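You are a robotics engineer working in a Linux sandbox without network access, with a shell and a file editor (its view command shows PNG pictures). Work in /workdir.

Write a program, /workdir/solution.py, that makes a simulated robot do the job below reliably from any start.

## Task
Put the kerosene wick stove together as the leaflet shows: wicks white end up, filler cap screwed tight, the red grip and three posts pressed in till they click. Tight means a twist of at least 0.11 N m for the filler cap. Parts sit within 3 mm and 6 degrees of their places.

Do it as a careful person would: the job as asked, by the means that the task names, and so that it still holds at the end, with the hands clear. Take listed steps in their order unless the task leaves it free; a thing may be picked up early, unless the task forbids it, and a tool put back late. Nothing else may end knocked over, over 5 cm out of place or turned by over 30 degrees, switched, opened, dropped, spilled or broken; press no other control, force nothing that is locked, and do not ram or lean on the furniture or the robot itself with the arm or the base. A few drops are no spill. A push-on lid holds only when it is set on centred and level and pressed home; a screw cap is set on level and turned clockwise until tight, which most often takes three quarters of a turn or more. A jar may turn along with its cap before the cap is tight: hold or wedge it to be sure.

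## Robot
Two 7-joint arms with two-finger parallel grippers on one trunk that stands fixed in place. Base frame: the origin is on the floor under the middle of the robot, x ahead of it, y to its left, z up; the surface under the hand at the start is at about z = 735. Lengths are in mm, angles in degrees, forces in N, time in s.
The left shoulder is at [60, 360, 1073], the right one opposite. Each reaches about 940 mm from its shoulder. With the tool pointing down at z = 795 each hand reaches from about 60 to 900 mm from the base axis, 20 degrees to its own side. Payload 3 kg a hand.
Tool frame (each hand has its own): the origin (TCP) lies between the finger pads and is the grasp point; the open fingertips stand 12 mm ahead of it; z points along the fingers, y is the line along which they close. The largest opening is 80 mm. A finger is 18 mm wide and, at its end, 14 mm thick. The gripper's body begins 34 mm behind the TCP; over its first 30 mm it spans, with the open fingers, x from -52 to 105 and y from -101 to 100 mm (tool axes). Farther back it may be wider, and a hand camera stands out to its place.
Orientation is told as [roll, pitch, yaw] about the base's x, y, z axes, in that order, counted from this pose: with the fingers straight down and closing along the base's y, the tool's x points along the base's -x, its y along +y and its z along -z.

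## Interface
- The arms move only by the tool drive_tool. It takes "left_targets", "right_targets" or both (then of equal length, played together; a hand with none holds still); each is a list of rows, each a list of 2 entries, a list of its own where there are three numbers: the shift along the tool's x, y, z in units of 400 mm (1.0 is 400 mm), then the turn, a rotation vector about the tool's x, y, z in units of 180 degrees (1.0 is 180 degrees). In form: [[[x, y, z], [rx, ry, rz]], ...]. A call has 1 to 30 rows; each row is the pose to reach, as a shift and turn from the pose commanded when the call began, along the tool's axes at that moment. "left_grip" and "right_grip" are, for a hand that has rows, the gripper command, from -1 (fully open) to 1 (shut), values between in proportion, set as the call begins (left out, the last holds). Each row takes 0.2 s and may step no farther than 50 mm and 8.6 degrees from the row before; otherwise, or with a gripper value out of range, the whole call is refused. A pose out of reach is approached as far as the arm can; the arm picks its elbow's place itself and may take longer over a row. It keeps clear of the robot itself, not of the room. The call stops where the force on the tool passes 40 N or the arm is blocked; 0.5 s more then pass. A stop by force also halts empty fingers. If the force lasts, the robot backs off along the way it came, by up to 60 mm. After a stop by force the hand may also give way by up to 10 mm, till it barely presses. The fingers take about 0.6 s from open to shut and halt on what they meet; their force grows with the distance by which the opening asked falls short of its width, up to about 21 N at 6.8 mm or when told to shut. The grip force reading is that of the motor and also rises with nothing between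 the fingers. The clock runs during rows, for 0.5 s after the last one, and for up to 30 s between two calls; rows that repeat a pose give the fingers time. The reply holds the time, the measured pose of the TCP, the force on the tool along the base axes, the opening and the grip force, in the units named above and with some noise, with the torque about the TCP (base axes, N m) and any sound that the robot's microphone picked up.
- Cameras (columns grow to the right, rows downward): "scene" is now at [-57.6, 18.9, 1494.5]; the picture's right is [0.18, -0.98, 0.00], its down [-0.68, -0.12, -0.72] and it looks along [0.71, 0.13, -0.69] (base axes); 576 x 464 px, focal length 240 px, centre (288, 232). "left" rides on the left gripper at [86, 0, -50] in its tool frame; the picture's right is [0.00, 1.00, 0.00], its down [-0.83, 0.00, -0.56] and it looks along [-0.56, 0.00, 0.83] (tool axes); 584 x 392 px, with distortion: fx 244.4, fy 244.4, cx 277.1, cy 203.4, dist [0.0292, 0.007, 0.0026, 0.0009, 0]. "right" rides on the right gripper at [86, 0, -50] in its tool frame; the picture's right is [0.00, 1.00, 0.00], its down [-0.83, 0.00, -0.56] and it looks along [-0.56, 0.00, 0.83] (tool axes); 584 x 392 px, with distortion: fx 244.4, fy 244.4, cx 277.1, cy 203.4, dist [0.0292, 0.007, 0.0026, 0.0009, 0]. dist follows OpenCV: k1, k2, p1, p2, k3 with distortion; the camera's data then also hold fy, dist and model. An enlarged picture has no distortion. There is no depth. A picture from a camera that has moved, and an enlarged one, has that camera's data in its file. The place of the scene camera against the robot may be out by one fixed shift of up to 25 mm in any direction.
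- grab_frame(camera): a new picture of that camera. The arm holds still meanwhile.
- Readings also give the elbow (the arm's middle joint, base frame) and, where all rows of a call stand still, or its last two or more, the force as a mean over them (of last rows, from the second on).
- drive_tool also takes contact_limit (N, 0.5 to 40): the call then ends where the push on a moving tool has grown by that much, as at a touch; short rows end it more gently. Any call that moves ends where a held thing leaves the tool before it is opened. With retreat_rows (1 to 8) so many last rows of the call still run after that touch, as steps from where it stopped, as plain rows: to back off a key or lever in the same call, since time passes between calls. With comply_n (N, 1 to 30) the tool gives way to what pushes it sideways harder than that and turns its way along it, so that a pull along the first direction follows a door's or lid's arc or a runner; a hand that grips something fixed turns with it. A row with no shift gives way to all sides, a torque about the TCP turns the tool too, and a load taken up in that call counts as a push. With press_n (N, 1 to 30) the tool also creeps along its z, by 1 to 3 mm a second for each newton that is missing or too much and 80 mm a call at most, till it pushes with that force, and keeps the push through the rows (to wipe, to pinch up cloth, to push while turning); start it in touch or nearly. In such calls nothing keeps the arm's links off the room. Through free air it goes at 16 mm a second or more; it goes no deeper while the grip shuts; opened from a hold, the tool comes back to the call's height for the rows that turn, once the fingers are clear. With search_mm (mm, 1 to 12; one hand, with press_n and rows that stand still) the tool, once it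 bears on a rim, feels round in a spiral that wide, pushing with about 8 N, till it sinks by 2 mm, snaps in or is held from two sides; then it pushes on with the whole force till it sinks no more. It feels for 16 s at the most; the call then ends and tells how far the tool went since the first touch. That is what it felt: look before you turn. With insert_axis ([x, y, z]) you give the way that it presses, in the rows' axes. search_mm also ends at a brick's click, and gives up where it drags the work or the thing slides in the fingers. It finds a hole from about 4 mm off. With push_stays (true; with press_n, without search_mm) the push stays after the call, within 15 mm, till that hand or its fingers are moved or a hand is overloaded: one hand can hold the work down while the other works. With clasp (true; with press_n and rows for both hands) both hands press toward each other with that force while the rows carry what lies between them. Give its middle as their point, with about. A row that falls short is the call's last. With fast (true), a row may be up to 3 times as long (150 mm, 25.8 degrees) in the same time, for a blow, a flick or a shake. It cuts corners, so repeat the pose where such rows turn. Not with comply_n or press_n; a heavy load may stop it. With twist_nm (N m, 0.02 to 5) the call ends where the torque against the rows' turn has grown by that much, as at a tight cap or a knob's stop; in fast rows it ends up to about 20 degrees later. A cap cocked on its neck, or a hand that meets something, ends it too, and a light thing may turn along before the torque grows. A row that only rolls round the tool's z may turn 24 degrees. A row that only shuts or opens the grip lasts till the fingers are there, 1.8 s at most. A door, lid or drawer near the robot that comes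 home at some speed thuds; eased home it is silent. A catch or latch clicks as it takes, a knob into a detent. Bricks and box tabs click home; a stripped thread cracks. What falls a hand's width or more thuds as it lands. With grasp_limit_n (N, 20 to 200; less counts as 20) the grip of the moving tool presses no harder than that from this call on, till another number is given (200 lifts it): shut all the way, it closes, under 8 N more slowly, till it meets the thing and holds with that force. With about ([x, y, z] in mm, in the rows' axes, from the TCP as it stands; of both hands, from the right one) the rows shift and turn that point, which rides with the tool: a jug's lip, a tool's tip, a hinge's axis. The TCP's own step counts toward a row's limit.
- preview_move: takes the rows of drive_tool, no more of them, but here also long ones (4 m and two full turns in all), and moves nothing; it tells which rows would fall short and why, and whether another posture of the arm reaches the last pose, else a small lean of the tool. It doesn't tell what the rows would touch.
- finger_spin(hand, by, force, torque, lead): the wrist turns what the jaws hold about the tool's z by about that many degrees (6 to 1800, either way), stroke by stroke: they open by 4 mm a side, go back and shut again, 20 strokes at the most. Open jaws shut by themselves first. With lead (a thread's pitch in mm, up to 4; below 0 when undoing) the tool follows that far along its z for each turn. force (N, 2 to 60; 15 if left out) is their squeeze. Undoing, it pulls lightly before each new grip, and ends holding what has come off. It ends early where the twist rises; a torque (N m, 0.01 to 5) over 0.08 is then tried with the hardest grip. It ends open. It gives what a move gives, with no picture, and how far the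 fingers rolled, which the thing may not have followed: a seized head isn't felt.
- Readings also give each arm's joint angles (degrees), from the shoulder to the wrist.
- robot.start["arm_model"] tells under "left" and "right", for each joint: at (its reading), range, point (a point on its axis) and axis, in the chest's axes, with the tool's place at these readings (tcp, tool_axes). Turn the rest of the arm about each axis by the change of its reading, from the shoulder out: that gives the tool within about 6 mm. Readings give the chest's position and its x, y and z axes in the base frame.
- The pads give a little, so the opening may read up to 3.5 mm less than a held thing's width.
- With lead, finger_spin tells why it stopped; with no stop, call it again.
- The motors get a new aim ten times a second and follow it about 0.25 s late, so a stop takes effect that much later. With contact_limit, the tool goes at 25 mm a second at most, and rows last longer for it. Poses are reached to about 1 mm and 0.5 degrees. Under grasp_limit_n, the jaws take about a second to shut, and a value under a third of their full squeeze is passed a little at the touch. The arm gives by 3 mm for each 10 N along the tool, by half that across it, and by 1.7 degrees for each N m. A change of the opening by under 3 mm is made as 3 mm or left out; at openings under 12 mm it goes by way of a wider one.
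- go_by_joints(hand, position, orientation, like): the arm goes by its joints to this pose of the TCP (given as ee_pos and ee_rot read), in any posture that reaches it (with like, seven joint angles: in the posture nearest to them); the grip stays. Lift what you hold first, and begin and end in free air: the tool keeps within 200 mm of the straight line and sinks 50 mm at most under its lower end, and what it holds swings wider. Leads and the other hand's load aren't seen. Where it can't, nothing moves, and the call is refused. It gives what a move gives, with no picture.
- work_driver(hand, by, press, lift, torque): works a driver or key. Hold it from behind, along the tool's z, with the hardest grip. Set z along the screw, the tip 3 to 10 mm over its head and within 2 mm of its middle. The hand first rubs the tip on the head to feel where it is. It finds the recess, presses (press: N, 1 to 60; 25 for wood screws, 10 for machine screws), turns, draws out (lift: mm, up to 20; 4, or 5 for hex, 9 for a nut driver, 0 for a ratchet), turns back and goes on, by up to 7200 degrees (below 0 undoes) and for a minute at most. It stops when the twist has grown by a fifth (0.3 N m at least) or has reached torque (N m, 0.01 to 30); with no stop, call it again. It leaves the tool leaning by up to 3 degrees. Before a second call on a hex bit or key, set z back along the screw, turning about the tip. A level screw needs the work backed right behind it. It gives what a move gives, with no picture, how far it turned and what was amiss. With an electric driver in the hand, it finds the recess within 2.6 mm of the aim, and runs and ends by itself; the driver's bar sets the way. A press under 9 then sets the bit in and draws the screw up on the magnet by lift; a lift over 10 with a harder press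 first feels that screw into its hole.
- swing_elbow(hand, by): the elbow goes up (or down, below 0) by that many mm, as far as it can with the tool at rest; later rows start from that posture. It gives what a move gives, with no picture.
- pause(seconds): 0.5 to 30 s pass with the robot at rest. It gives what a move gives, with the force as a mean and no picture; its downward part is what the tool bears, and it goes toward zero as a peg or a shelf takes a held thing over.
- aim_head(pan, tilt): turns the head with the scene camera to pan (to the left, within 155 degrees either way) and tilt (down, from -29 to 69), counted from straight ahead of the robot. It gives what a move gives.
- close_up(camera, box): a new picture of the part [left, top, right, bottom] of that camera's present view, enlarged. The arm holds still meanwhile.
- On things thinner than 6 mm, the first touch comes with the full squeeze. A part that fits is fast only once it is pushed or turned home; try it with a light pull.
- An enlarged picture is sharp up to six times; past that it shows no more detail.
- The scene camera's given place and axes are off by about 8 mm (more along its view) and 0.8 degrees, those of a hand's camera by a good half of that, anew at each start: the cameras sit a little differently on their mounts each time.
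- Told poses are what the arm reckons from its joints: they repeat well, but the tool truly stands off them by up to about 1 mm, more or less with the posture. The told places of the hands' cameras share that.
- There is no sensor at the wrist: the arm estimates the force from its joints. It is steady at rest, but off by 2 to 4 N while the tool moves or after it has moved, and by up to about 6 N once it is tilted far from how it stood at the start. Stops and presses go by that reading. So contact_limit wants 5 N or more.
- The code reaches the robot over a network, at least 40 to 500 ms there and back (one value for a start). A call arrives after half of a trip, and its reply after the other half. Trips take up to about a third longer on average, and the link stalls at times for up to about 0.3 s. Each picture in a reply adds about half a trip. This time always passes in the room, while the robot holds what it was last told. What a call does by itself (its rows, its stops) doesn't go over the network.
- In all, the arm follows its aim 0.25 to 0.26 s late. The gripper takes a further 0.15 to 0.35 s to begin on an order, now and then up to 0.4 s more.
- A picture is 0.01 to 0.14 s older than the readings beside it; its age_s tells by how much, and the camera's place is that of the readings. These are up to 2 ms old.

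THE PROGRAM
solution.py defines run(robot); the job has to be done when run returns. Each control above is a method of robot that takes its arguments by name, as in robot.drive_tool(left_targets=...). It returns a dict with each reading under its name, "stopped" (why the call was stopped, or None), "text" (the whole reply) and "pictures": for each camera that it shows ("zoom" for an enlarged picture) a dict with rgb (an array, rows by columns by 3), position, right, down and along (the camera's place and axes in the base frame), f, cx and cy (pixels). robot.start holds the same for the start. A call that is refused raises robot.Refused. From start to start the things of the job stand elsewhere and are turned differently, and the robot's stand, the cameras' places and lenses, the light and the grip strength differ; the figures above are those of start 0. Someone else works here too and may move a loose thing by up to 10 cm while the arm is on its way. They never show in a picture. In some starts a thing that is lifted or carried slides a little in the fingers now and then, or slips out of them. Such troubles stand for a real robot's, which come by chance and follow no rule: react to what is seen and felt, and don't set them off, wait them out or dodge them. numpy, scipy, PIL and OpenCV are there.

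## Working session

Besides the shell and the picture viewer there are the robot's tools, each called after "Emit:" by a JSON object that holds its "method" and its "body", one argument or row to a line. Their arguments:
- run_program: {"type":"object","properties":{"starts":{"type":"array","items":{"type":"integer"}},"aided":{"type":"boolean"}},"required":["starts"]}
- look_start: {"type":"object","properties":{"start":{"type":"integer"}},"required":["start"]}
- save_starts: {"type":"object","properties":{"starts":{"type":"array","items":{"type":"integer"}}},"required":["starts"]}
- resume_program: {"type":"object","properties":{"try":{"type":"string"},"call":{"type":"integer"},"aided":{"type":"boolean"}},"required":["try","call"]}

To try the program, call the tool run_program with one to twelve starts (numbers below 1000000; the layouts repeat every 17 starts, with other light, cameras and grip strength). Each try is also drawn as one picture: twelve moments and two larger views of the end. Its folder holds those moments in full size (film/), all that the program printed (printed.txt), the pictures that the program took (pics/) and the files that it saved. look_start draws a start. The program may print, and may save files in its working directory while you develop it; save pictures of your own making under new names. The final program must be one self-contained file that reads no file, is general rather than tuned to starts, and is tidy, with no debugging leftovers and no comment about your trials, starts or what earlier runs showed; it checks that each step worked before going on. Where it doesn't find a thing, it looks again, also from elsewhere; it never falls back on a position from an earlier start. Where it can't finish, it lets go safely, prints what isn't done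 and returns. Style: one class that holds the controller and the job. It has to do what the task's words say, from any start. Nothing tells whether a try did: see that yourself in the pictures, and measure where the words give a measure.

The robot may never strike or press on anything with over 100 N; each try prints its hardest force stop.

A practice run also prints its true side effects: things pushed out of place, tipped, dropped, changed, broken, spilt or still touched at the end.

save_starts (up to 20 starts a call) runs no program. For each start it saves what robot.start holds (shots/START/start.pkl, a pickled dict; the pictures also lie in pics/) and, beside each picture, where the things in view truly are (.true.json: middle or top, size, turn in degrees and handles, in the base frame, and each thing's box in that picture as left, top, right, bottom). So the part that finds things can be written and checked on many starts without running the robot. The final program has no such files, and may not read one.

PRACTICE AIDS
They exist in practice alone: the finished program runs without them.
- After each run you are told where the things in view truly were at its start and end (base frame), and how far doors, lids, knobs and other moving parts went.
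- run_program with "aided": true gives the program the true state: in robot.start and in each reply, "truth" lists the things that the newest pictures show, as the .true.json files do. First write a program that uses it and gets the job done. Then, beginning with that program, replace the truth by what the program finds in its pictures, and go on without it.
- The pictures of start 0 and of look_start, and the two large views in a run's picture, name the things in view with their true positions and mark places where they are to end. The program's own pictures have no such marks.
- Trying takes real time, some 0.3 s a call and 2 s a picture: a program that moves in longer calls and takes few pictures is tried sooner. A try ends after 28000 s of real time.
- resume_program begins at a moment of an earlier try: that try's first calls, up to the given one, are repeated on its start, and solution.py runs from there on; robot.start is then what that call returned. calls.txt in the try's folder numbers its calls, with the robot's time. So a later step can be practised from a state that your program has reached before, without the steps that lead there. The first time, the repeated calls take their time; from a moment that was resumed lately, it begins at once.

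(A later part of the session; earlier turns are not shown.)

View /workdir/runs/002_start1/pics/000_scene.png

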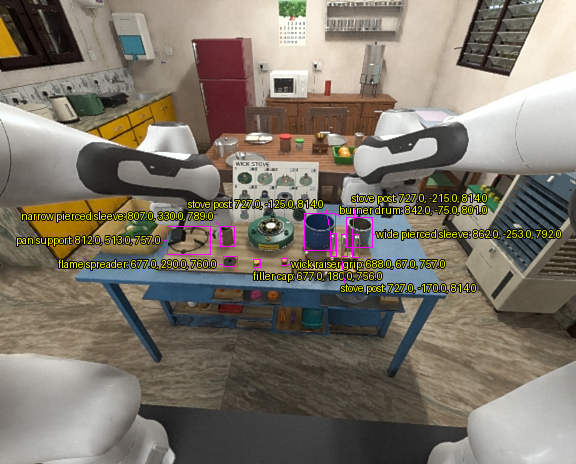

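```bash
cd /workdir; python3 -c "
import json,pickle
for s in range(17):
    seen={}
    for c in ['scene','left','right']:
        for t in json.load(open(f'shots/{s}/pics/000_{c}.true.json'))['things']:
            seen[(t['name'],tuple(t['centre']))]=t
    d=pickle.load(open(f'shots/{s}/start.pkl','rb'))
    print('== start',s,d['left_ee_pos'],d['right_ee_pos'],d['head pan, tilt'],d['chest position'])
    for t in seen.values():
        print('   ',t['name'],t['centre'],t['size'],t['yaw'],t['tilt'],t['foot_top_z'], {k:v for k,v in t.items() if k not in ('name','centre','size','yaw','tilt','foot_top_z','box')} or '')
"
cat > solution.py <<'E'
import numpy as np
def run(robot):
    r=robot.close_up(camera='scene',box=[262,135,362,215])
    print(r['text']); print({k:v for k,v in r['pictures']['zoom'].items() if k!='rgb'}, r['pictures']['zoom']['rgb'].shape)
    r=robot.close_up(camera='scene',box=[275,185,335,235])
    r=robot.close_up(camera='left',box=[120,190,250,300])
    r=robot.close_up(camera='left',box=[110,270,290,392])
    r=robot.close_up(camera='left',box=[310,105,450,225])
    r=robot.close_up(camera='left',box=[190,130,300,270])
    r=robot.close_up(camera='right',box=[210,130,420,330])
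    r=robot.close_up(camera='right',box=[400,110,520,210])
E
```

```text
== start 0 [579.6, 276.2, 1099.2] [591.8, -264.8, 1032.2] [10.1, 43.6] [-0.1, 0.0, 1073.0]
    wick tube [691.0, -17.0, 770.0] [12.0, 12.0, 46.0] -178.0 0 [747.0, 793.0] 
    wick tube [615.0, -67.0, 758.0] [12.0, 12.0, 46.0] 42.0 0 [735.0, 781.0] 
    wick tube [726.0, -90.0, 770.0] [12.0, 12.0, 46.0] 87.0 0 [747.0, 793.0] 
    wick tube [718.0, -133.0, 770.0] [12.0, 12.0, 46.0] 162.0 0 [747.0, 793.0] 
    wick tube [667.0, -326.0, 770.0] [12.0, 12.0, 46.0] 119.0 0 [747.0, 793.0] 
    wick tube [754.0, -241.0, 770.0] [12.0, 12.0, 46.0] -4.0 0 [747.0, 793.0] 
    narrow pierced sleeve [807.0, 280.0, 789.0] [52.0, 50.0, 84.0] -90.0 0 [747.0, 831.0] 
    wide pierced sleeve [899.0, -297.0, 792.0] [103.0, 103.0, 90.0] -115.0 0 [747.0, 837.0] 
    burner drum [842.0, -125.0, 801.0] [131.0, 131.0, 108.0] -90.0 0 [747.0, 855.0] 
    flame spreader [677.0, 240.0, 760.0] [57.0, 57.0, 27.0] -90.0 0 [747.0, 774.0] 
    pan support [692.0, 456.0, 757.0] [177.0, 190.0, 23.0] -80.0 0 [746.0, 769.0] 
    filler cap [667.0, 175.0, 756.0] [29.0, 29.0, 18.0] 166.0 0 [747.0, 764.0] 
    wick raiser grip [662.0, 28.0, 757.0] [24.0, 24.0, 20.0] -114.0 0 [747.0, 766.0] 
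    stove post [727.0, -175.0, 814.0] [14.0, 14.0, 134.0] -90.0 0 [747.0, 881.0] 
    stove post [727.0, -220.0, 814.0] [14.0, 14.0, 134.0] -90.0 0 [747.0, 881.0] 
    stove post [727.0, -265.0, 814.0] [14.0, 14.0, 134.0] -90.0 0 [747.0, 881.0] 
== start 1 [468.7, 279.8, 1067.1] [584.9, -210.3, 1071.7] [3.6, 37.6] [0.1, -0.0, 1072.9]
    wick tube [711.0, -22.0, 770.0] [12.0, 12.0, 46.0] 138.0 0 [747.0, 793.0] 
    wick tube [614.0, -98.0, 758.0] [12.0, 12.0, 46.0] -117.0 0 [735.0, 781.0] 
    wick tube [689.0, -125.0, 770.0] [12.0, 12.0, 46.0] -132.0 0 [747.0, 793.0] 
    wick tube [632.0, 30.0, 770.0] [12.0, 12.0, 46.0] -165.0 0 [747.0, 793.0] 
    wick tube [765.0, -187.0, 770.0] [12.0, 12.0, 46.0] -59.0 0 [747.0, 793.0] 
    wick tube [699.0, -202.0, 770.0] [12.0, 12.0, 46.0] 98.0 0 [747.0, 793.0] 
    narrow pierced sleeve [807.0, 330.0, 789.0] [52.0, 50.0, 84.0] -90.0 0 [747.0, 831.0] 
    wide pierced sleeve [862.0, -253.0, 792.0] [103.0, 103.0, 90.0] 151.0 0 [747.0, 837.0] 
    burner drum [842.0, -75.0, 801.0] [131.0, 131.0, 108.0] -90.0 0 [747.0, 855.0] 
    flame spreader [677.0, 290.0, 760.0] [57.0, 57.0, 27.0] -90.0 0 [747.0, 774.0] 
    pan support [812.0, 513.0, 757.0] [177.0, 190.0, 23.0] 94.0 0 [746.0, 769.0] 
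    filler cap [677.0, 180.0, 756.0] [29.0, 29.0, 18.0] -90.0 0 [747.0, 764.0] 
    wick raiser grip [688.0, 67.0, 757.0] [24.0, 24.0, 20.0] -117.0 0 [747.0, 766.0] 
    stove post [727.0, -125.0, 814.0] [14.0, 14.0, 134.0] -90.0 0 [747.0, 881.0] 
    stove post [727.0, -170.0, 814.0] [14.0, 14.0, 134.0] -90.0 0 [747.0, 881.0] 
    stove post [727.0, -215.0, 814.0] [14.0, 14.0, 134.0] -90.0 0 [747.0, 881.0] 
== start 2 [476.4, 242.1, 1009.8] [653.3, -173.7, 1043.0] [0.7, 44.4] [-0.1, -0.1, 1073.1]
    wick tube [632.0, -164.0, 770.0] [12.0, 12.0, 46.0] -94.0 0 [747.0, 793.0] 
    wick tube [562.0, -45.0, 758.0] [12.0, 12.0, 46.0] 123.0 0 [735.0, 781.0] 
    wick tube [638.0, -39.0, 770.0] [12.0, 12.0, 46.0] 155.0 0 [747.0, 793.0] 
    wick tube [565.0, -110.0, 758.0] [12.0, 12.0, 46.0] -73.0 0 [735.0, 781.0] 
    wick tube [649.0, -206.0, 770.0] [12.0, 12.0, 46.0] -147.0 0 [747.0, 793.0] 
    wick tube [550.0, -7.0, 741.0] [12.0, 12.0, 46.0] -87.0 90 [732.0, 749.0] 
    narrow pierced sleeve [728.0, 272.0, 789.0] [52.0, 50.0, 84.0] 21.0 0 [747.0, 831.0] 
    wide pierced sleeve [811.0, -258.0, 792.0] [103.0, 103.0, 90.0] 2.0 0 [747.0, 837.0] 
    burner drum [792.0, -125.0, 801.0] [131.0, 131.0, 108.0] -90.0 0 [747.0, 855.0] 
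    flame spreader [638.0, 290.0, 760.0] [57.0, 57.0, 27.0] -23.0 0 [747.0, 774.0] 
    pan support [751.0, 453.0, 757.0] [177.0, 190.0, 23.0] -107.0 0 [746.0, 769.0] 
    filler cap [628.0, 138.0, 756.0] [29.0, 29.0, 18.0] 149.0 0 [747.0, 764.0] 
    wick raiser grip [550.0, 207.0, 747.0] [24.0, 24.0, 20.0] -115.0 90 [732.0, 761.0] 
    stove post [677.0, -175.0, 814.0] [14.0, 14.0, 134.0] -90.0 0 [747.0, 881.0] 
    stove post [677.0, -220.0, 814.0] [14.0, 14.0, 134.0] -90.0 0 [747.0, 881.0] 
    stove post [677.0, -265.0, 814.0] [14.0, 14.0, 134.0] -90.0 0 [747.0, 881.0] 
== start 3 [447.0, 272.1, 1035.4] [529.5, -138.8, 1053.7] [8.2, 44.6] [-0.1, -0.2, 1072.9]
    wick tube [549.0, -47.0, 741.0] [12.0, 12.0, 46.0] -90.0 90 [732.0, 749.0] 
    wick tube [706.0, 9.0, 770.0] [12.0, 12.0, 46.0] 127.0 0 [747.0, 793.0] 
    wick tube [652.0, -27.0, 770.0] [12.0, 12.0, 46.0] -85.0 0 [747.0, 793.0] 
    wick tube [658.0, 6.0, 770.0] [12.0, 12.0, 46.0] -90.0 0 [747.0, 793.0] 
    wick tube [570.0, 91.0, 758.0] [12.0, 12.0, 46.0] -31.0 0 [735.0, 781.0] 
    wick tube [633.0, -241.0, 770.0] [12.0, 12.0, 46.0] -167.0 0 [747.0, 793.0] 
    narrow pierced sleeve [757.0, 380.0, 789.0] [52.0, 50.0, 84.0] -90.0 0 [747.0, 831.0] 
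    wide pierced sleeve [792.0, -214.0, 792.0] [103.0, 103.0, 90.0] -94.0 0 [747.0, 837.0] 
    burner drum [792.0, -25.0, 801.0] [131.0, 131.0, 108.0] -90.0 0 [747.0, 855.0] 
    flame spreader [649.0, 384.0, 760.0] [57.0, 57.0, 27.0] 169.0 0 [747.0, 774.0] 
    pan support [701.0, 550.0, 757.0] [177.0, 190.0, 23.0] 69.0 0 [746.0, 769.0] 
    filler cap [612.0, 274.0, 756.0] [29.0, 29.0, 18.0] 55.0 0 [747.0, 764.0] 
    wick raiser grip [594.0, 173.0, 757.0] [24.0, 24.0, 20.0] -25.0 0 [747.0, 766.0] 
    stove post [677.0, -75.0, 814.0] [14.0, 14.0, 134.0] -90.0 0 [747.0, 881.0] 
    stove post [677.0, -120.0, 814.0] [14.0, 14.0, 134.0] -90.0 0 [747.0, 881.0] 
    stove post [677.0, -165.0, 814.0] [14.0, 14.0, 134.0] -90.0 0 [747.0, 881.0] 
== start 4 [622.4, 292.8, 1045.8] [546.9, -129.1, 1096.4] [4.6, 42.9] [-0.1, -0.1, 1073.0]
    wick tube [631.0, -40.0, 770.0] [12.0, 12.0, 46.0] -17.0 0 [747.0, 793.0] 
    wick tube [695.0, -25.0, 770.0] [12.0, 12.0, 46.0] -159.0 0 [747.0, 793.0] 
    wick tube [660.0, -129.0, 770.0] [12.0, 12.0, 46.0] -16.0 13 [746.0, 795.0] 
    wick tube [621.0, -128.0, 758.0] [12.0, 12.0, 46.0] 118.0 0 [735.0, 781.0] 
    wick tube [691.0, 54.0, 770.0] [12.0, 12.0, 46.0] 167.0 0 [747.0, 793.0] 
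    wick tube [620.0, -299.0, 758.0] [12.0, 12.0, 46.0] 28.0 0 [735.0, 781.0] 
    narrow pierced sleeve [799.0, 319.0, 789.0] [52.0, 50.0, 84.0] 16.0 0 [747.0, 831.0] 
    wide pierced sleeve [909.0, -252.0, 792.0] [103.0, 103.0, 90.0] 32.0 0 [747.0, 837.0] 
    burner drum [842.0, -75.0, 801.0] [131.0, 131.0, 108.0] -90.0 0 [747.0, 855.0] 
    flame spreader [677.0, 290.0, 760.0] [57.0, 57.0, 27.0] -90.0 0 [747.0, 774.0] 
    pan support [786.0, 519.0, 757.0] [177.0, 190.0, 23.0] -92.0 0 [746.0, 769.0] 
    filler cap [672.0, 154.0, 756.0] [29.0, 29.0, 18.0] -123.0 0 [747.0, 764.0] 
    wick raiser grip [657.0, 39.0, 757.0] [24.0, 24.0, 20.0] 11.0 0 [747.0, 766.0] 
    stove post [727.0, -125.0, 814.0] [14.0, 14.0, 134.0] -90.0 0 [747.0, 881.0] 
    stove post [727.0, -170.0, 814.0] [14.0, 14.0, 134.0] -90.0 0 [747.0, 881.0] 
    stove post [727.0, -215.0, 814.0] [14.0, 14.0, 134.0] -90.0 0 [747.0, 881.0] 
== start 5 [518.8, 310.5, 1099.1] [572.8, -169.6, 1044.2] [1.7, 32.6] [0.1, -0.0, 1073.0]
    wick tube [705.0, -112.0, 770.0] [12.0, 12.0, 46.0] -85.0 0 [747.0, 793.0] 
    wick tube [550.0, 23.0, 741.0] [12.0, 12.0, 46.0] -93.0 90 [732.0, 749.0] 
    wick tube [680.0, -38.0, 770.0] [12.0, 12.0, 46.0] 160.0 0 [747.0, 793.0] 
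    wick tube [607.0, 35.0, 770.0] [12.0, 12.0, 46.0] -42.0 0 [747.0, 793.0] 
    wick tube [619.0, -298.0, 770.0] [12.0, 12.0, 46.0] -116.0 0 [747.0, 793.0] 
    wick tube [731.0, -173.0, 770.0] [12.0, 12.0, 46.0] -169.0 0 [747.0, 793.0] 
    narrow pierced sleeve [757.0, 330.0, 789.0] [52.0, 50.0, 84.0] -90.0 0 [747.0, 831.0] 
    wide pierced sleeve [776.0, -298.0, 792.0] [103.0, 103.0, 90.0] 47.0 0 [747.0, 837.0] 
    burner drum [792.0, -75.0, 801.0] [131.0, 131.0, 108.0] -90.0 0 [747.0, 855.0] 
    flame spreader [627.0, 290.0, 760.0] [57.0, 57.0, 27.0] -90.0 0 [747.0, 774.0] 
    pan support [700.0, 474.0, 757.0] [177.0, 190.0, 23.0] -175.0 0 [746.0, 769.0] 
    filler cap [631.0, 202.0, 756.0] [29.0, 29.0, 18.0] -180.0 0 [747.0, 764.0] 
    wick raiser grip [604.0, 74.0, 757.0] [24.0, 24.0, 20.0] 65.0 0 [747.0, 766.0] 
    stove post [677.0, -125.0, 814.0] [14.0, 14.0, 134.0] -90.0 0 [747.0, 881.0] 
    stove post [677.0, -170.0, 814.0] [14.0, 14.0, 134.0] -90.0 0 [747.0, 881.0] 
    stove post [677.0, -215.0, 814.0] [14.0, 14.0, 134.0] -90.0 0 [747.0, 881.0] 
== start 6 [443.1, 285.5, 1062.6] [576.8, -121.6, 1083.7] [7.3, 43.7] [-0.1, 0.0, 1073.1]
    wick tube [575.0, -104.0, 754.0] [12.0, 12.0, 46.0] 159.0 46 [733.0, 776.0] 
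    wick tube [642.0, -129.0, 770.0] [12.0, 12.0, 46.0] 3.0 0 [747.0, 793.0] 
    wick tube [747.0, -68.0, 770.0] [12.0, 12.0, 46.0] -9.0 0 [747.0, 793.0] 
    wick tube [656.0, -74.0, 770.0] [12.0, 12.0, 46.0] 102.0 0 [747.0, 793.0] 
    wick tube [668.0, -315.0, 747.0] [12.0, 12.0, 46.0] 53.0 72 [732.0, 762.0] 
    wick tube [648.0, -170.0, 770.0] [12.0, 12.0, 46.0] -69.0 0 [747.0, 793.0] 
    narrow pierced sleeve [757.0, 330.0, 789.0] [52.0, 50.0, 84.0] -90.0 0 [747.0, 831.0] 
    wide pierced sleeve [837.0, -258.0, 792.0] [103.0, 103.0, 90.0] -50.0 0 [747.0, 837.0] 
    burner drum [834.0, -94.0, 801.0] [131.0, 131.0, 108.0] -92.0 0 [747.0, 855.0] 
    flame spreader [660.0, 325.0, 760.0] [57.0, 57.0, 27.0] 87.0 0 [747.0, 774.0] 
    pan support [631.0, 504.0, 757.0] [177.0, 190.0, 23.0] 94.0 0 [746.0, 769.0] 
    filler cap [628.0, 217.0, 756.0] [29.0, 29.0, 18.0] 35.0 0 [747.0, 764.0] 
    wick raiser grip [566.0, 165.0, 747.0] [24.0, 24.0, 20.0] 82.0 87 [731.0, 763.0] 
    stove post [677.0, -125.0, 814.0] [14.0, 14.0, 134.0] -90.0 0 [747.0, 881.0] 
    stove post [677.0, -170.0, 814.0] [14.0, 14.0, 134.0] -90.0 0 [747.0, 881.0] 
    stove post [677.0, -215.0, 814.0] [14.0, 14.0, 134.0] -90.0 0 [747.0, 881.0] 
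== start 7 [500.2, 416.1, 1081.2] [591.8, -124.5, 1089.3] [4.8, 42.6] [0.0, -0.0, 1073.2]
    wick tube [599.0, 27.0, 741.0] [12.0, 12.0, 46.0] -95.0 90 [733.0, 748.0] 
    wick tube [739.0, -33.0, 770.0] [12.0, 12.0, 46.0] 98.0 0 [747.0, 793.0] 
    wick tube [744.0, 0.0, 770.0] [12.0, 12.0, 46.0] -116.0 0 [747.0, 793.0] 
    wick tube [599.0, -89.0, 741.0] [12.0, 12.0, 46.0] 91.0 90 [732.0, 749.0] 
    wick tube [712.0, -198.0, 770.0] [12.0, 12.0, 46.0] 81.0 0 [747.0, 793.0] 
    wick tube [618.0, -213.0, 758.0] [12.0, 12.0, 46.0] -58.0 0 [735.0, 781.0] 
    narrow pierced sleeve [807.0, 380.0, 789.0] [52.0, 50.0, 84.0] -90.0 0 [747.0, 831.0] 
    wide pierced sleeve [839.0, -219.0, 792.0] [103.0, 103.0, 90.0] 117.0 0 [747.0, 837.0] 
    burner drum [842.0, -25.0, 801.0] [131.0, 131.0, 108.0] -90.0 0 [747.0, 855.0] 
    flame spreader [701.0, 396.0, 760.0] [57.0, 57.0, 27.0] 67.0 0 [747.0, 774.0] 
    pan support [784.0, 556.0, 757.0] [177.0, 190.0, 23.0] -99.0 0 [746.0, 769.0] 
    filler cap [664.0, 218.0, 756.0] [29.0, 29.0, 18.0] -134.0 0 [747.0, 764.0] 
    wick raiser grip [657.0, 272.0, 757.0] [24.0, 24.0, 20.0] -99.0 0 [747.0, 766.0] 
    stove post [727.0, -75.0, 814.0] [14.0, 14.0, 134.0] -90.0 0 [747.0, 881.0] 
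    stove post [727.0, -120.0, 814.0] [14.0, 14.0, 134.0] -90.0 0 [747.0, 881.0] 
    stove post [727.0, -165.0, 814.0] [14.0, 14.0, 134.0] -90.0 0 [747.0, 881.0] 
== start 8 [571.2, 272.2, 1098.7] [651.3, -248.9, 1108.9] [0.0, 40.5] [0.0, 0.0, 1073.1]
    wick tube [730.0, -133.0, 770.0] [12.0, 12.0, 46.0] -177.0 0 [747.0, 793.0] 
    wick tube [735.0, -88.0, 770.0] [12.0, 12.0, 46.0] -114.0 0 [747.0, 793.0] 
    wick tube [742.0, -29.0, 770.0] [12.0, 12.0, 46.0] 166.0 0 [747.0, 793.0] 
    wick tube [665.0, -39.0, 758.0] [12.0, 12.0, 46.0] -51.0 0 [735.0, 781.0] 
    wick tube [678.0, -150.0, 770.0] [12.0, 12.0, 46.0] -163.0 0 [747.0, 793.0] 
    wick tube [729.0, -274.0, 770.0] [12.0, 12.0, 46.0] 176.0 0 [747.0, 793.0] 
    narrow pierced sleeve [857.0, 330.0, 789.0] [52.0, 50.0, 84.0] -90.0 0 [747.0, 831.0] 
    wide pierced sleeve [918.0, -286.0, 792.0] [103.0, 103.0, 90.0] 156.0 0 [747.0, 837.0] 
    burner drum [929.0, -131.0, 801.0] [131.0, 131.0, 108.0] 0.0 0 [747.0, 855.0] 
    flame spreader [718.0, 285.0, 760.0] [57.0, 57.0, 27.0] -76.0 0 [747.0, 774.0] 
    pan support [854.0, 480.0, 757.0] [177.0, 190.0, 23.0] -96.0 0 [746.0, 769.0] 
    filler cap [727.0, 180.0, 756.0] [29.0, 29.0, 18.0] -90.0 0 [747.0, 764.0] 
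    wick raiser grip [699.0, 130.0, 757.0] [24.0, 24.0, 20.0] -163.0 0 [747.0, 766.0] 
    stove post [777.0, -125.0, 814.0] [14.0, 14.0, 134.0] -90.0 0 [747.0, 881.0] 
    stove post [777.0, -170.0, 814.0] [14.0, 14.0, 134.0] -90.0 0 [747.0, 881.0] 
    stove post [777.0, -215.0, 814.0] [14.0, 14.0, 134.0] -90.0 0 [747.0, 881.0] 
== start 9 [512.9, 185.3, 1036.8] [599.9, -238.9, 1057.6] [10.9, 36.1] [-0.1, -0.0, 1072.9]
    wick tube [660.0, -82.0, 770.0] [12.0, 12.0, 46.0] -149.0 0 [747.0, 793.0] 
    wick tube [549.0, -51.0, 741.0] [12.0, 12.0, 46.0] -89.0 90 [733.0, 748.0] 
    wick tube [694.0, -95.0, 770.0] [12.0, 12.0, 46.0] -98.0 0 [747.0, 793.0] 
    wick tube [566.0, -126.0, 758.0] [12.0, 12.0, 46.0] -54.0 0 [735.0, 781.0] 
    wick tube [578.0, -274.0, 770.0] [12.0, 12.0, 46.0] -87.0 0 [747.0, 793.0] 
    wick tube [585.0, -216.0, 770.0] [12.0, 12.0, 46.0] -91.0 0 [747.0, 793.0] 
    narrow pierced sleeve [757.0, 280.0, 789.0] [52.0, 50.0, 84.0] -90.0 0 [747.0, 831.0] 
    wide pierced sleeve [784.0, -306.0, 792.0] [103.0, 103.0, 90.0] 147.0 0 [747.0, 837.0] 
    burner drum [792.0, -125.0, 801.0] [131.0, 131.0, 108.0] -90.0 0 [747.0, 855.0] 
    flame spreader [625.0, 224.0, 760.0] [57.0, 57.0, 27.0] 4.0 0 [747.0, 774.0] 
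    pan support [683.0, 425.0, 757.0] [177.0, 190.0, 23.0] -75.0 0 [746.0, 769.0] 
    filler cap [627.0, 130.0, 756.0] [29.0, 29.0, 18.0] -90.0 0 [747.0, 764.0] 
    wick raiser grip [636.0, -2.0, 757.0] [24.0, 24.0, 20.0] -42.0 0 [747.0, 766.0] 
    stove post [677.0, -175.0, 814.0] [14.0, 14.0, 134.0] -90.0 0 [747.0, 881.0] 
    stove post [677.0, -220.0, 814.0] [14.0, 14.0, 134.0] -90.0 0 [747.0, 881.0] 
    stove post [677.0, -265.0, 814.0] [14.0, 14.0, 134.0] -90.0 0 [747.0, 881.0] 
== start 10 [576.8, 258.1, 1078.7] [520.4, -221.4, 1104.0] [5.8, 42.1] [0.1, 0.1, 1073.0]
    wick tube [696.0, -82.0, 770.0] [12.0, 12.0, 46.0] -17.0 0 [747.0, 793.0] 
    wick tube [611.0, -121.0, 758.0] [12.0, 12.0, 46.0] 121.0 0 [735.0, 781.0] 
    wick tube [679.0, -154.0, 770.0] [12.0, 12.0, 46.0] 165.0 0 [747.0, 793.0] 
    wick tube [746.0, -133.0, 770.0] [12.0, 12.0, 46.0] 154.0 0 [747.0, 793.0] 
    wick tube [618.0, -233.0, 758.0] [12.0, 12.0, 46.0] 120.0 0 [735.0, 781.0] 
    wick tube [671.0, -331.0, 770.0] [12.0, 12.0, 46.0] -25.0 0 [747.0, 793.0] 
    narrow pierced sleeve [807.0, 280.0, 789.0] [52.0, 50.0, 84.0] -90.0 0 [747.0, 831.0] 
    wide pierced sleeve [924.0, -279.0, 792.0] [103.0, 103.0, 90.0] 18.0 0 [747.0, 837.0] 
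    burner drum [842.0, -125.0, 801.0] [131.0, 131.0, 108.0] -90.0 0 [747.0, 855.0] 
    flame spreader [677.0, 240.0, 760.0] [57.0, 57.0, 27.0] -90.0 0 [747.0, 774.0] 
    pan support [733.0, 425.0, 757.0] [177.0, 190.0, 23.0] -75.0 0 [746.0, 769.0] 
    filler cap [660.0, 71.0, 756.0] [29.0, 29.0, 18.0] -50.0 0 [747.0, 764.0] 
    wick raiser grip [600.0, 180.0, 747.0] [24.0, 24.0, 20.0] 82.0 90 [732.0, 761.0] 
    stove post [727.0, -175.0, 814.0] [14.0, 14.0, 134.0] -90.0 0 [747.0, 881.0] 
    stove post [727.0, -220.0, 814.0] [14.0, 14.0, 134.0] -90.0 0 [747.0, 881.0] 
    stove post [727.0, -265.0, 814.0] [14.0, 14.0, 134.0] -90.0 0 [747.0, 881.0] 
== start 11 [489.2, 328.1, 1045.6] [597.4, -190.4, 1047.0] [9.0, 43.1] [-0.0, -0.1, 1073.1]
    wick tube [660.0, -38.0, 770.0] [12.0, 12.0, 46.0] 168.0 0 [747.0, 793.0] 
    wick tube [604.0, 29.0, 770.0] [12.0, 12.0, 46.0] -159.0 0 [747.0, 793.0] 
    wick tube [686.0, -88.0, 770.0] [12.0, 12.0, 46.0] -93.0 0 [747.0, 793.0] 
    wick tube [584.0, -10.0, 770.0] [12.0, 12.0, 46.0] 8.0 0 [747.0, 793.0] 
    wick tube [635.0, -160.0, 770.0] [12.0, 12.0, 46.0] -156.0 0 [747.0, 793.0] 
    wick tube [677.0, -255.0, 770.0] [12.0, 12.0, 46.0] -155.0 0 [747.0, 793.0] 
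    narrow pierced sleeve [757.0, 330.0, 789.0] [52.0, 50.0, 84.0] -90.0 0 [747.0, 831.0] 
    wide pierced sleeve [879.0, -289.0, 790.0] [103.0, 103.0, 90.0] -10.0 13 [730.0, 850.0] 
    burner drum [792.0, -75.0, 801.0] [131.0, 131.0, 108.0] -90.0 0 [747.0, 855.0] 
    flame spreader [658.0, 325.0, 760.0] [57.0, 57.0, 27.0] -173.0 0 [747.0, 774.0] 
    pan support [638.0, 481.0, 757.0] [177.0, 190.0, 23.0] -79.0 0 [746.0, 769.0] 
    filler cap [627.0, 180.0, 756.0] [29.0, 29.0, 18.0] -90.0 0 [747.0, 764.0] 
    wick raiser grip [583.0, 195.0, 757.0] [24.0, 24.0, 20.0] 134.0 0 [747.0, 766.0] 
    stove post [677.0, -125.0, 814.0] [14.0, 14.0, 134.0] -90.0 0 [747.0, 881.0] 
    stove post [677.0, -170.0, 814.0] [14.0, 14.0, 134.0] -90.0 0 [747.0, 881.0] 
    stove post [677.0, -215.0, 814.0] [14.0, 14.0, 134.0] -90.0 0 [747.0, 881.0] 
== start 12 [567.9, 400.3, 1037.3] [662.3, -202.8, 1028.7] [9.3, 45.9] [-0.1, 0.2, 1072.9]
    wick tube [664.0, -41.0, 770.0] [12.0, 12.0, 46.0] -139.0 0 [747.0, 793.0] 
    wick tube [549.0, -36.0, 741.0] [12.0, 12.0, 46.0] -89.0 90 [732.0, 749.0] 
    wick tube [548.0, 26.0, 741.0] [12.0, 12.0, 46.0] -91.0 90 [733.0, 748.0] 
    wick tube [682.0, -14.0, 770.0] [12.0, 12.0, 46.0] -2.0 0 [747.0, 793.0] 
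    wick tube [739.0, -173.0, 770.0] [12.0, 12.0, 46.0] 55.0 0 [747.0, 793.0] 
    wick tube [701.0, -196.0, 770.0] [12.0, 12.0, 46.0] -15.0 0 [747.0, 793.0] 
    narrow pierced sleeve [732.0, 412.0, 789.0] [52.0, 50.0, 84.0] 23.0 0 [747.0, 831.0] 
    wide pierced sleeve [827.0, -271.0, 789.0] [103.0, 103.0, 90.0] 70.0 11 [732.0, 845.0] 
    burner drum [792.0, -25.0, 801.0] [131.0, 131.0, 108.0] -90.0 0 [747.0, 855.0] 
    flame spreader [612.0, 365.0, 760.0] [57.0, 57.0, 27.0] -162.0 0 [747.0, 774.0] 
    pan support [634.0, 561.0, 757.0] [177.0, 190.0, 23.0] -89.0 0 [746.0, 769.0] 
    filler cap [611.0, 231.0, 756.0] [29.0, 29.0, 18.0] -179.0 0 [747.0, 764.0] 
    wick raiser grip [560.0, 103.0, 747.0] [24.0, 24.0, 20.0] 82.0 90 [732.0, 761.0] 
    stove post [677.0, -75.0, 814.0] [14.0, 14.0, 134.0] -90.0 0 [747.0, 881.0] 
    stove post [677.0, -120.0, 814.0] [14.0, 14.0, 134.0] -90.0 0 [747.0, 881.0] 
    stove post [677.0, -165.0, 814.0] [14.0, 14.0, 134.0] -90.0 0 [747.0, 881.0] 
== start 13 [599.7, 298.3, 1099.3] [540.2, -187.8, 1023.0] [10.5, 43.3] [-0.1, 0.1, 1073.0]
    wick tube [688.0, -39.0, 770.0] [12.0, 12.0, 46.0] 155.0 0 [747.0, 793.0] 
    wick tube [568.0, -79.0, 758.0] [12.0, 12.0, 46.0] -71.0 0 [735.0, 781.0] 
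    wick tube [570.0, -118.0, 758.0] [12.0, 12.0, 46.0] 162.0 0 [735.0, 781.0] 
    wick tube [641.0, -65.0, 770.0] [12.0, 12.0, 46.0] 23.0 0 [747.0, 793.0] 
    wick tube [720.0, -270.0, 770.0] [12.0, 12.0, 46.0] 166.0 0 [747.0, 793.0] 
    wick tube [628.0, -184.0, 770.0] [12.0, 12.0, 46.0] -30.0 0 [747.0, 793.0] 
    narrow pierced sleeve [757.0, 330.0, 789.0] [52.0, 50.0, 84.0] -90.0 0 [747.0, 831.0] 
    wide pierced sleeve [864.0, -250.0, 792.0] [103.0, 103.0, 90.0] 166.0 0 [747.0, 837.0] 
    burner drum [792.0, -75.0, 801.0] [131.0, 131.0, 108.0] -90.0 0 [747.0, 855.0] 
    flame spreader [627.0, 290.0, 760.0] [57.0, 57.0, 27.0] -90.0 0 [747.0, 774.0] 
    pan support [683.0, 475.0, 757.0] [177.0, 190.0, 23.0] -75.0 0 [746.0, 769.0] 
    filler cap [695.0, 328.0, 756.0] [29.0, 29.0, 18.0] -95.0 0 [747.0, 764.0] 
    wick raiser grip [605.0, 72.0, 757.0] [24.0, 24.0, 20.0] 158.0 0 [747.0, 766.0] 
    stove post [677.0, -125.0, 814.0] [14.0, 14.0, 134.0] -90.0 0 [747.0, 881.0] 
    stove post [677.0, -170.0, 814.0] [14.0, 14.0, 134.0] -90.0 0 [747.0, 881.0] 
    stove post [677.0, -215.0, 814.0] [14.0, 14.0, 134.0] -90.0 0 [747.0, 881.0] 
== start 14 [557.7, 233.3, 1041.1] [474.7, -205.4, 1101.9] [0.7, 42.6] [0.0, 0.0, 1073.1]
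    wick tube [752.0, -71.0, 770.0] [12.0, 12.0, 46.0] 177.0 0 [747.0, 793.0] 
    wick tube [689.0, 16.0, 770.0] [12.0, 12.0, 46.0] 149.0 0 [747.0, 793.0] 
    wick tube [691.0, -86.0, 770.0] [12.0, 12.0, 46.0] 132.0 0 [747.0, 793.0] 
    wick tube [694.0, -121.0, 770.0] [12.0, 12.0, 46.0] -113.0 0 [747.0, 793.0] 
    wick tube [756.0, -155.0, 770.0] [12.0, 12.0, 46.0] -112.0 0 [747.0, 793.0] 
    wick tube [761.0, -306.0, 758.0] [12.0, 12.0, 46.0] -16.0 0 [735.0, 781.0] 
    narrow pierced sleeve [807.0, 330.0, 789.0] [52.0, 50.0, 84.0] -90.0 0 [747.0, 831.0] 
    wide pierced sleeve [866.0, -291.0, 792.0] [103.0, 103.0, 90.0] -100.0 0 [747.0, 837.0] 
    burner drum [876.0, -117.0, 801.0] [131.0, 131.0, 108.0] -173.0 0 [747.0, 855.0] 
    flame spreader [660.0, 197.0, 760.0] [57.0, 57.0, 27.0] -93.0 0 [747.0, 774.0] 
    pan support [774.0, 504.0, 757.0] [177.0, 190.0, 23.0] 95.0 0 [746.0, 769.0] 
    filler cap [735.0, 314.0, 756.0] [29.0, 29.0, 18.0] 3.0 0 [747.0, 764.0] 
    wick raiser grip [632.0, 136.0, 757.0] [24.0, 24.0, 20.0] -170.0 0 [747.0, 766.0] 
    stove post [727.0, -125.0, 814.0] [14.0, 14.0, 134.0] -90.0 0 [747.0, 881.0] 
    stove post [727.0, -170.0, 814.0] [14.0, 14.0, 134.0] -90.0 0 [747.0, 881.0] 
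    stove post [727.0, -215.0, 814.0] [14.0, 14.0, 134.0] -90.0 0 [747.0, 881.0] 
== start 15 [483.9, 322.1, 1112.4] [584.9, -141.1, 1029.1] [7.9, 33.9] [0.1, -0.1, 1073.0]
    wick tube [640.0, -81.0, 770.0] [12.0, 12.0, 46.0] -58.0 0 [747.0, 793.0] 
    wick tube [694.0, -13.0, 770.0] [12.0, 12.0, 46.0] 66.0 0 [747.0, 793.0] 
    wick tube [694.0, 16.0, 770.0] [12.0, 12.0, 46.0] -122.0 0 [747.0, 793.0] 
    wick tube [567.0, 25.0, 758.0] [12.0, 12.0, 46.0] 105.0 0 [735.0, 781.0] 
    wick tube [718.0, -135.0, 770.0] [12.0, 12.0, 46.0] -21.0 0 [747.0, 793.0] 
    wick tube [714.0, -205.0, 770.0] [12.0, 12.0, 46.0] -83.0 0 [747.0, 793.0] 
    narrow pierced sleeve [757.0, 380.0, 789.0] [52.0, 50.0, 84.0] -90.0 0 [747.0, 831.0] 
    wide pierced sleeve [798.0, -216.0, 792.0] [103.0, 103.0, 90.0] 83.0 0 [747.0, 837.0] 
    burner drum [792.0, -25.0, 801.0] [131.0, 131.0, 108.0] -90.0 0 [747.0, 855.0] 
    flame spreader [627.0, 340.0, 760.0] [57.0, 57.0, 27.0] -90.0 0 [747.0, 774.0] 
    pan support [654.0, 551.0, 757.0] [177.0, 190.0, 23.0] 77.0 0 [746.0, 769.0] 
    filler cap [702.0, 366.0, 756.0] [29.0, 29.0, 18.0] -85.0 0 [747.0, 764.0] 
    wick raiser grip [582.0, 179.0, 757.0] [24.0, 24.0, 20.0] 162.0 0 [747.0, 766.0] 
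    stove post [677.0, -75.0, 814.0] [14.0, 14.0, 134.0] -90.0 0 [747.0, 881.0] 
    stove post [677.0, -120.0, 814.0] [14.0, 14.0, 134.0] -90.0 0 [747.0, 881.0] 
    stove post [677.0, -165.0, 814.0] [14.0, 14.0, 134.0] -90.0 0 [747.0, 881.0] 
== start 16 [609.9, 290.8, 1047.7] [534.2, -163.0, 1110.8] [1.5, 47.4] [0.1, -0.1, 1073.1]
    wick tube [616.0, -86.0, 758.0] [12.0, 12.0, 46.0] -112.0 0 [735.0, 781.0] 
    wick tube [658.0, -139.0, 770.0] [12.0, 12.0, 46.0] -70.0 0 [747.0, 793.0] 
    wick tube [685.0, -47.0, 770.0] [12.0, 12.0, 46.0] -1.0 0 [747.0, 793.0] 
    wick tube [702.0, -145.0, 770.0] [12.0, 12.0, 46.0] 21.0 0 [747.0, 793.0] 
    wick tube [693.0, -346.0, 770.0] [12.0, 12.0, 46.0] 133.0 0 [747.0, 793.0] 
    wick tube [646.0, -321.0, 770.0] [12.0, 12.0, 46.0] -148.0 0 [747.0, 793.0] 
    narrow pierced sleeve [807.0, 280.0, 789.0] [52.0, 50.0, 84.0] -90.0 0 [747.0, 831.0] 
    wide pierced sleeve [816.0, -308.0, 792.0] [103.0, 103.0, 90.0] 5.0 0 [747.0, 837.0] 
    burner drum [842.0, -125.0, 801.0] [131.0, 131.0, 108.0] -90.0 0 [747.0, 855.0] 
    flame spreader [677.0, 240.0, 760.0] [57.0, 57.0, 27.0] -90.0 0 [747.0, 774.0] 
    pan support [773.0, 431.0, 757.0] [177.0, 190.0, 23.0] 172.0 0 [746.0, 769.0] 
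    filler cap [675.0, 96.0, 756.0] [29.0, 29.0, 18.0] -128.0 0 [747.0, 764.0] 
    wick raiser grip [617.0, 160.0, 747.0] [24.0, 24.0, 20.0] 89.0 90 [732.0, 761.0] 
    stove post [727.0, -175.0, 814.0] [14.0, 14.0, 134.0] -90.0 0 [747.0, 881.0] 
    stove post [727.0, -220.0, 814.0] [14.0, 14.0, 134.0] -90.0 0 [747.0, 881.0] 
    stove post [727.0, -265.0, 814.0] [14.0, 14.0, 134.0] -90.0 0 [747.0, 881.0] 
```

Emit:
{"method": "run_program", "body": {
  "starts": [0]
}}

```text
start 0: the program ran to its end; ended at 3 s after 8 calls; force stops 0; side effects: none; picture: runs/003_start0/film.png
truly, at the start (base frame, mm): wick tube middle [691.0, -17.0, 770.0], turned -178.0 degrees; wick tube middle [615.0, -67.0, 758.0], turned 42.0 degrees; wick tube middle [726.0, -90.0, 770.0], turned 87.0 degrees; wick tube middle [718.0, -133.0, 770.0], turned 162.0 degrees; wick tube middle [667.0, -326.0, 770.0], turned 119.0 degrees; wick tube middle [754.0, -241.0, 770.0], turned -4.0 degrees; narrow pierced sleeve middle [807.0, 280.0, 789.0], turned -90.0 degrees; wide pierced sleeve middle [899.0, -297.0, 792.0], turned -115.0 degrees; burner drum middle [842.0, -125.0, 801.0], turned -90.0 degrees; flame spreader middle [677.0, 240.0, 760.0], turned -90.0 degrees; pan support middle [692.0, 456.0, 757.0], turned -80.0 degrees; filler cap middle [667.0, 175.0, 756.0], turned 166.0 degrees; wick raiser grip middle [662.0, 28.0, 757.0], turned -114.0 degrees; stove post middle [727.0, -175.0, 814.0], turned -90.0 degrees; stove post middle [727.0, -220.0, 814.0], turned -90.0 degrees; stove post middle [727.0, -265.0, 814.0], turned -90.0 degrees
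truly, at the end (base frame, mm): wick tube middle [691.0, -17.0, 770.0], turned -178.0 degrees; wick tube middle [615.0, -67.0, 758.0], turned 42.0 degrees; wick tube middle [726.0, -90.0, 770.0], turned 87.0 degrees; wick tube middle [718.0, -133.0, 770.0], turned 162.0 degrees; wick tube middle [667.0, -326.0, 770.0], turned 119.0 degrees; wick tube middle [754.0, -241.0, 770.0], turned -4.0 degrees; narrow pierced sleeve middle [807.0, 280.0, 789.0], turned -90.0 degrees; wide pierced sleeve middle [899.0, -297.0, 792.0], turned -115.0 degrees; burner drum middle [842.0, -125.0, 801.0], turned -90.0 degrees; flame spreader middle [677.0, 240.0, 760.0], turned -90.0 degrees; pan support middle [692.0, 456.0, 757.0], turned -80.0 degrees; filler cap middle [667.0, 175.0, 756.0], turned 166.0 degrees; wick raiser grip middle [662.0, 28.0, 757.0], turned -114.0 degrees; stove post middle [727.0, -175.0, 814.0], turned -90.0 degrees; stove post middle [727.0, -220.0, 814.0], turned -90.0 degrees; stove post middle [727.0, -265.0, 814.0], turned -90.0 degrees
5.76 times; it has an f, cx and cy of its own
{'position': array([ -57.6,   18.9, 1494.5]), 'right': array([ 0.1756, -0.9845,  0.    ]), 'down': array([-0.6794, -0.1212, -0.7237]), 'along': array([ 0.7125,  0.1271, -0.6901]), 'f': 1383.3, 'cx': 149.8, 'cy': 560.3, 'age_s': 0.023} (464, 576, 3)
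```

```bash
cd /workdir; ls -R runs/003_start0; cat runs/003_start0/calls.txt
```

```text
runs/003_start0:
calls.txt
film
film.png
pics
printed.txt
solution.py

runs/003_start0/film:
00_0s.png
01_0s.png
02_0s.png
03_0s.png
04_0s.png
05_0s.png
06_3s.png
07_3s.png
08_3s.png
09_3s.png
10_3s.png
11_3s.png

runs/003_start0/pics:
000_left.json
000_left.png
000_right.json
000_right.png
000_scene.json
000_scene.png
001_zoom.json
001_zoom.png
002_zoom.json
002_zoom.png
003_zoom.json
003_zoom.png
004_zoom.json
004_zoom.png
005_zoom.json
005_zoom.png
006_zoom.json
006_zoom.png
007_zoom.json
007_zoom.png
008_zoom.json
008_zoom.png
1 0.1 s close_up
2 0.5 s close_up
3 0.9 s close_up
4 1.2 s close_up
5 1.5 s close_up
6 2.0 s close_up
7 2.3 s close_up
8 2.6 s close_up
```

View /workdir/runs/003_start0/film.png

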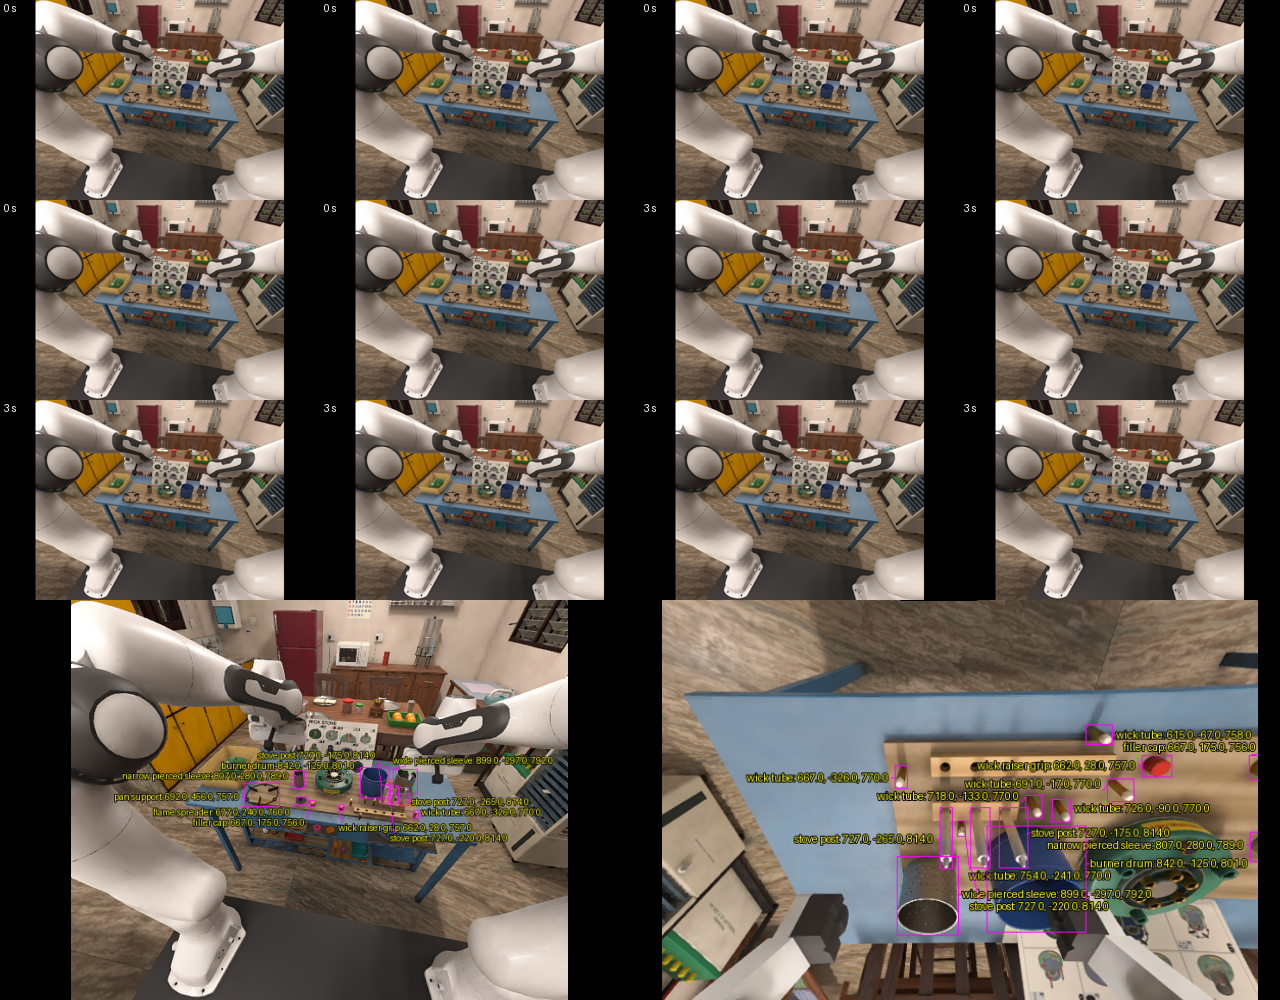

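```bash
cd /workdir; mkdir -p dev tmp; cat > dev/mont.py <<'E'
import sys
from PIL import Image, ImageDraw
def mont(out, files, cols=2, scale=1.0):
    ims=[Image.open(f).convert('RGB') for f in files]
    ims=[i.resize((int(i.width*scale),int(i.height*scale)),Image.LANCZOS) for i in ims]
    w=max(i.width for i in ims);h=max(i.height for i in ims)
    rows=(len(ims)+cols-1)//cols
    m=Image.new('RGB',(w*cols,h*rows))
    for k,i in enumerate(ims):
        ImageDraw.Draw(i).text((3,3),'/'.join(files[k].split('/')[-3:]),fill=(255,0,255))
        m.paste(i,((k%cols)*w,(k//cols)*h))
    m.save(out)
if __name__=='__main__':
    mont(sys.argv[1],sys.argv[4:],int(sys.argv[2]),float(sys.argv[3]))
E
python3 dev/mont.py tmp/a.png 2 1.2 runs/003_start0/pics/00[1-4]_zoom.png; python3 dev/mont.py tmp/b.png 2 1.2 runs/003_start0/pics/00[5-8]_zoom.png
```

```text
(no output)
```

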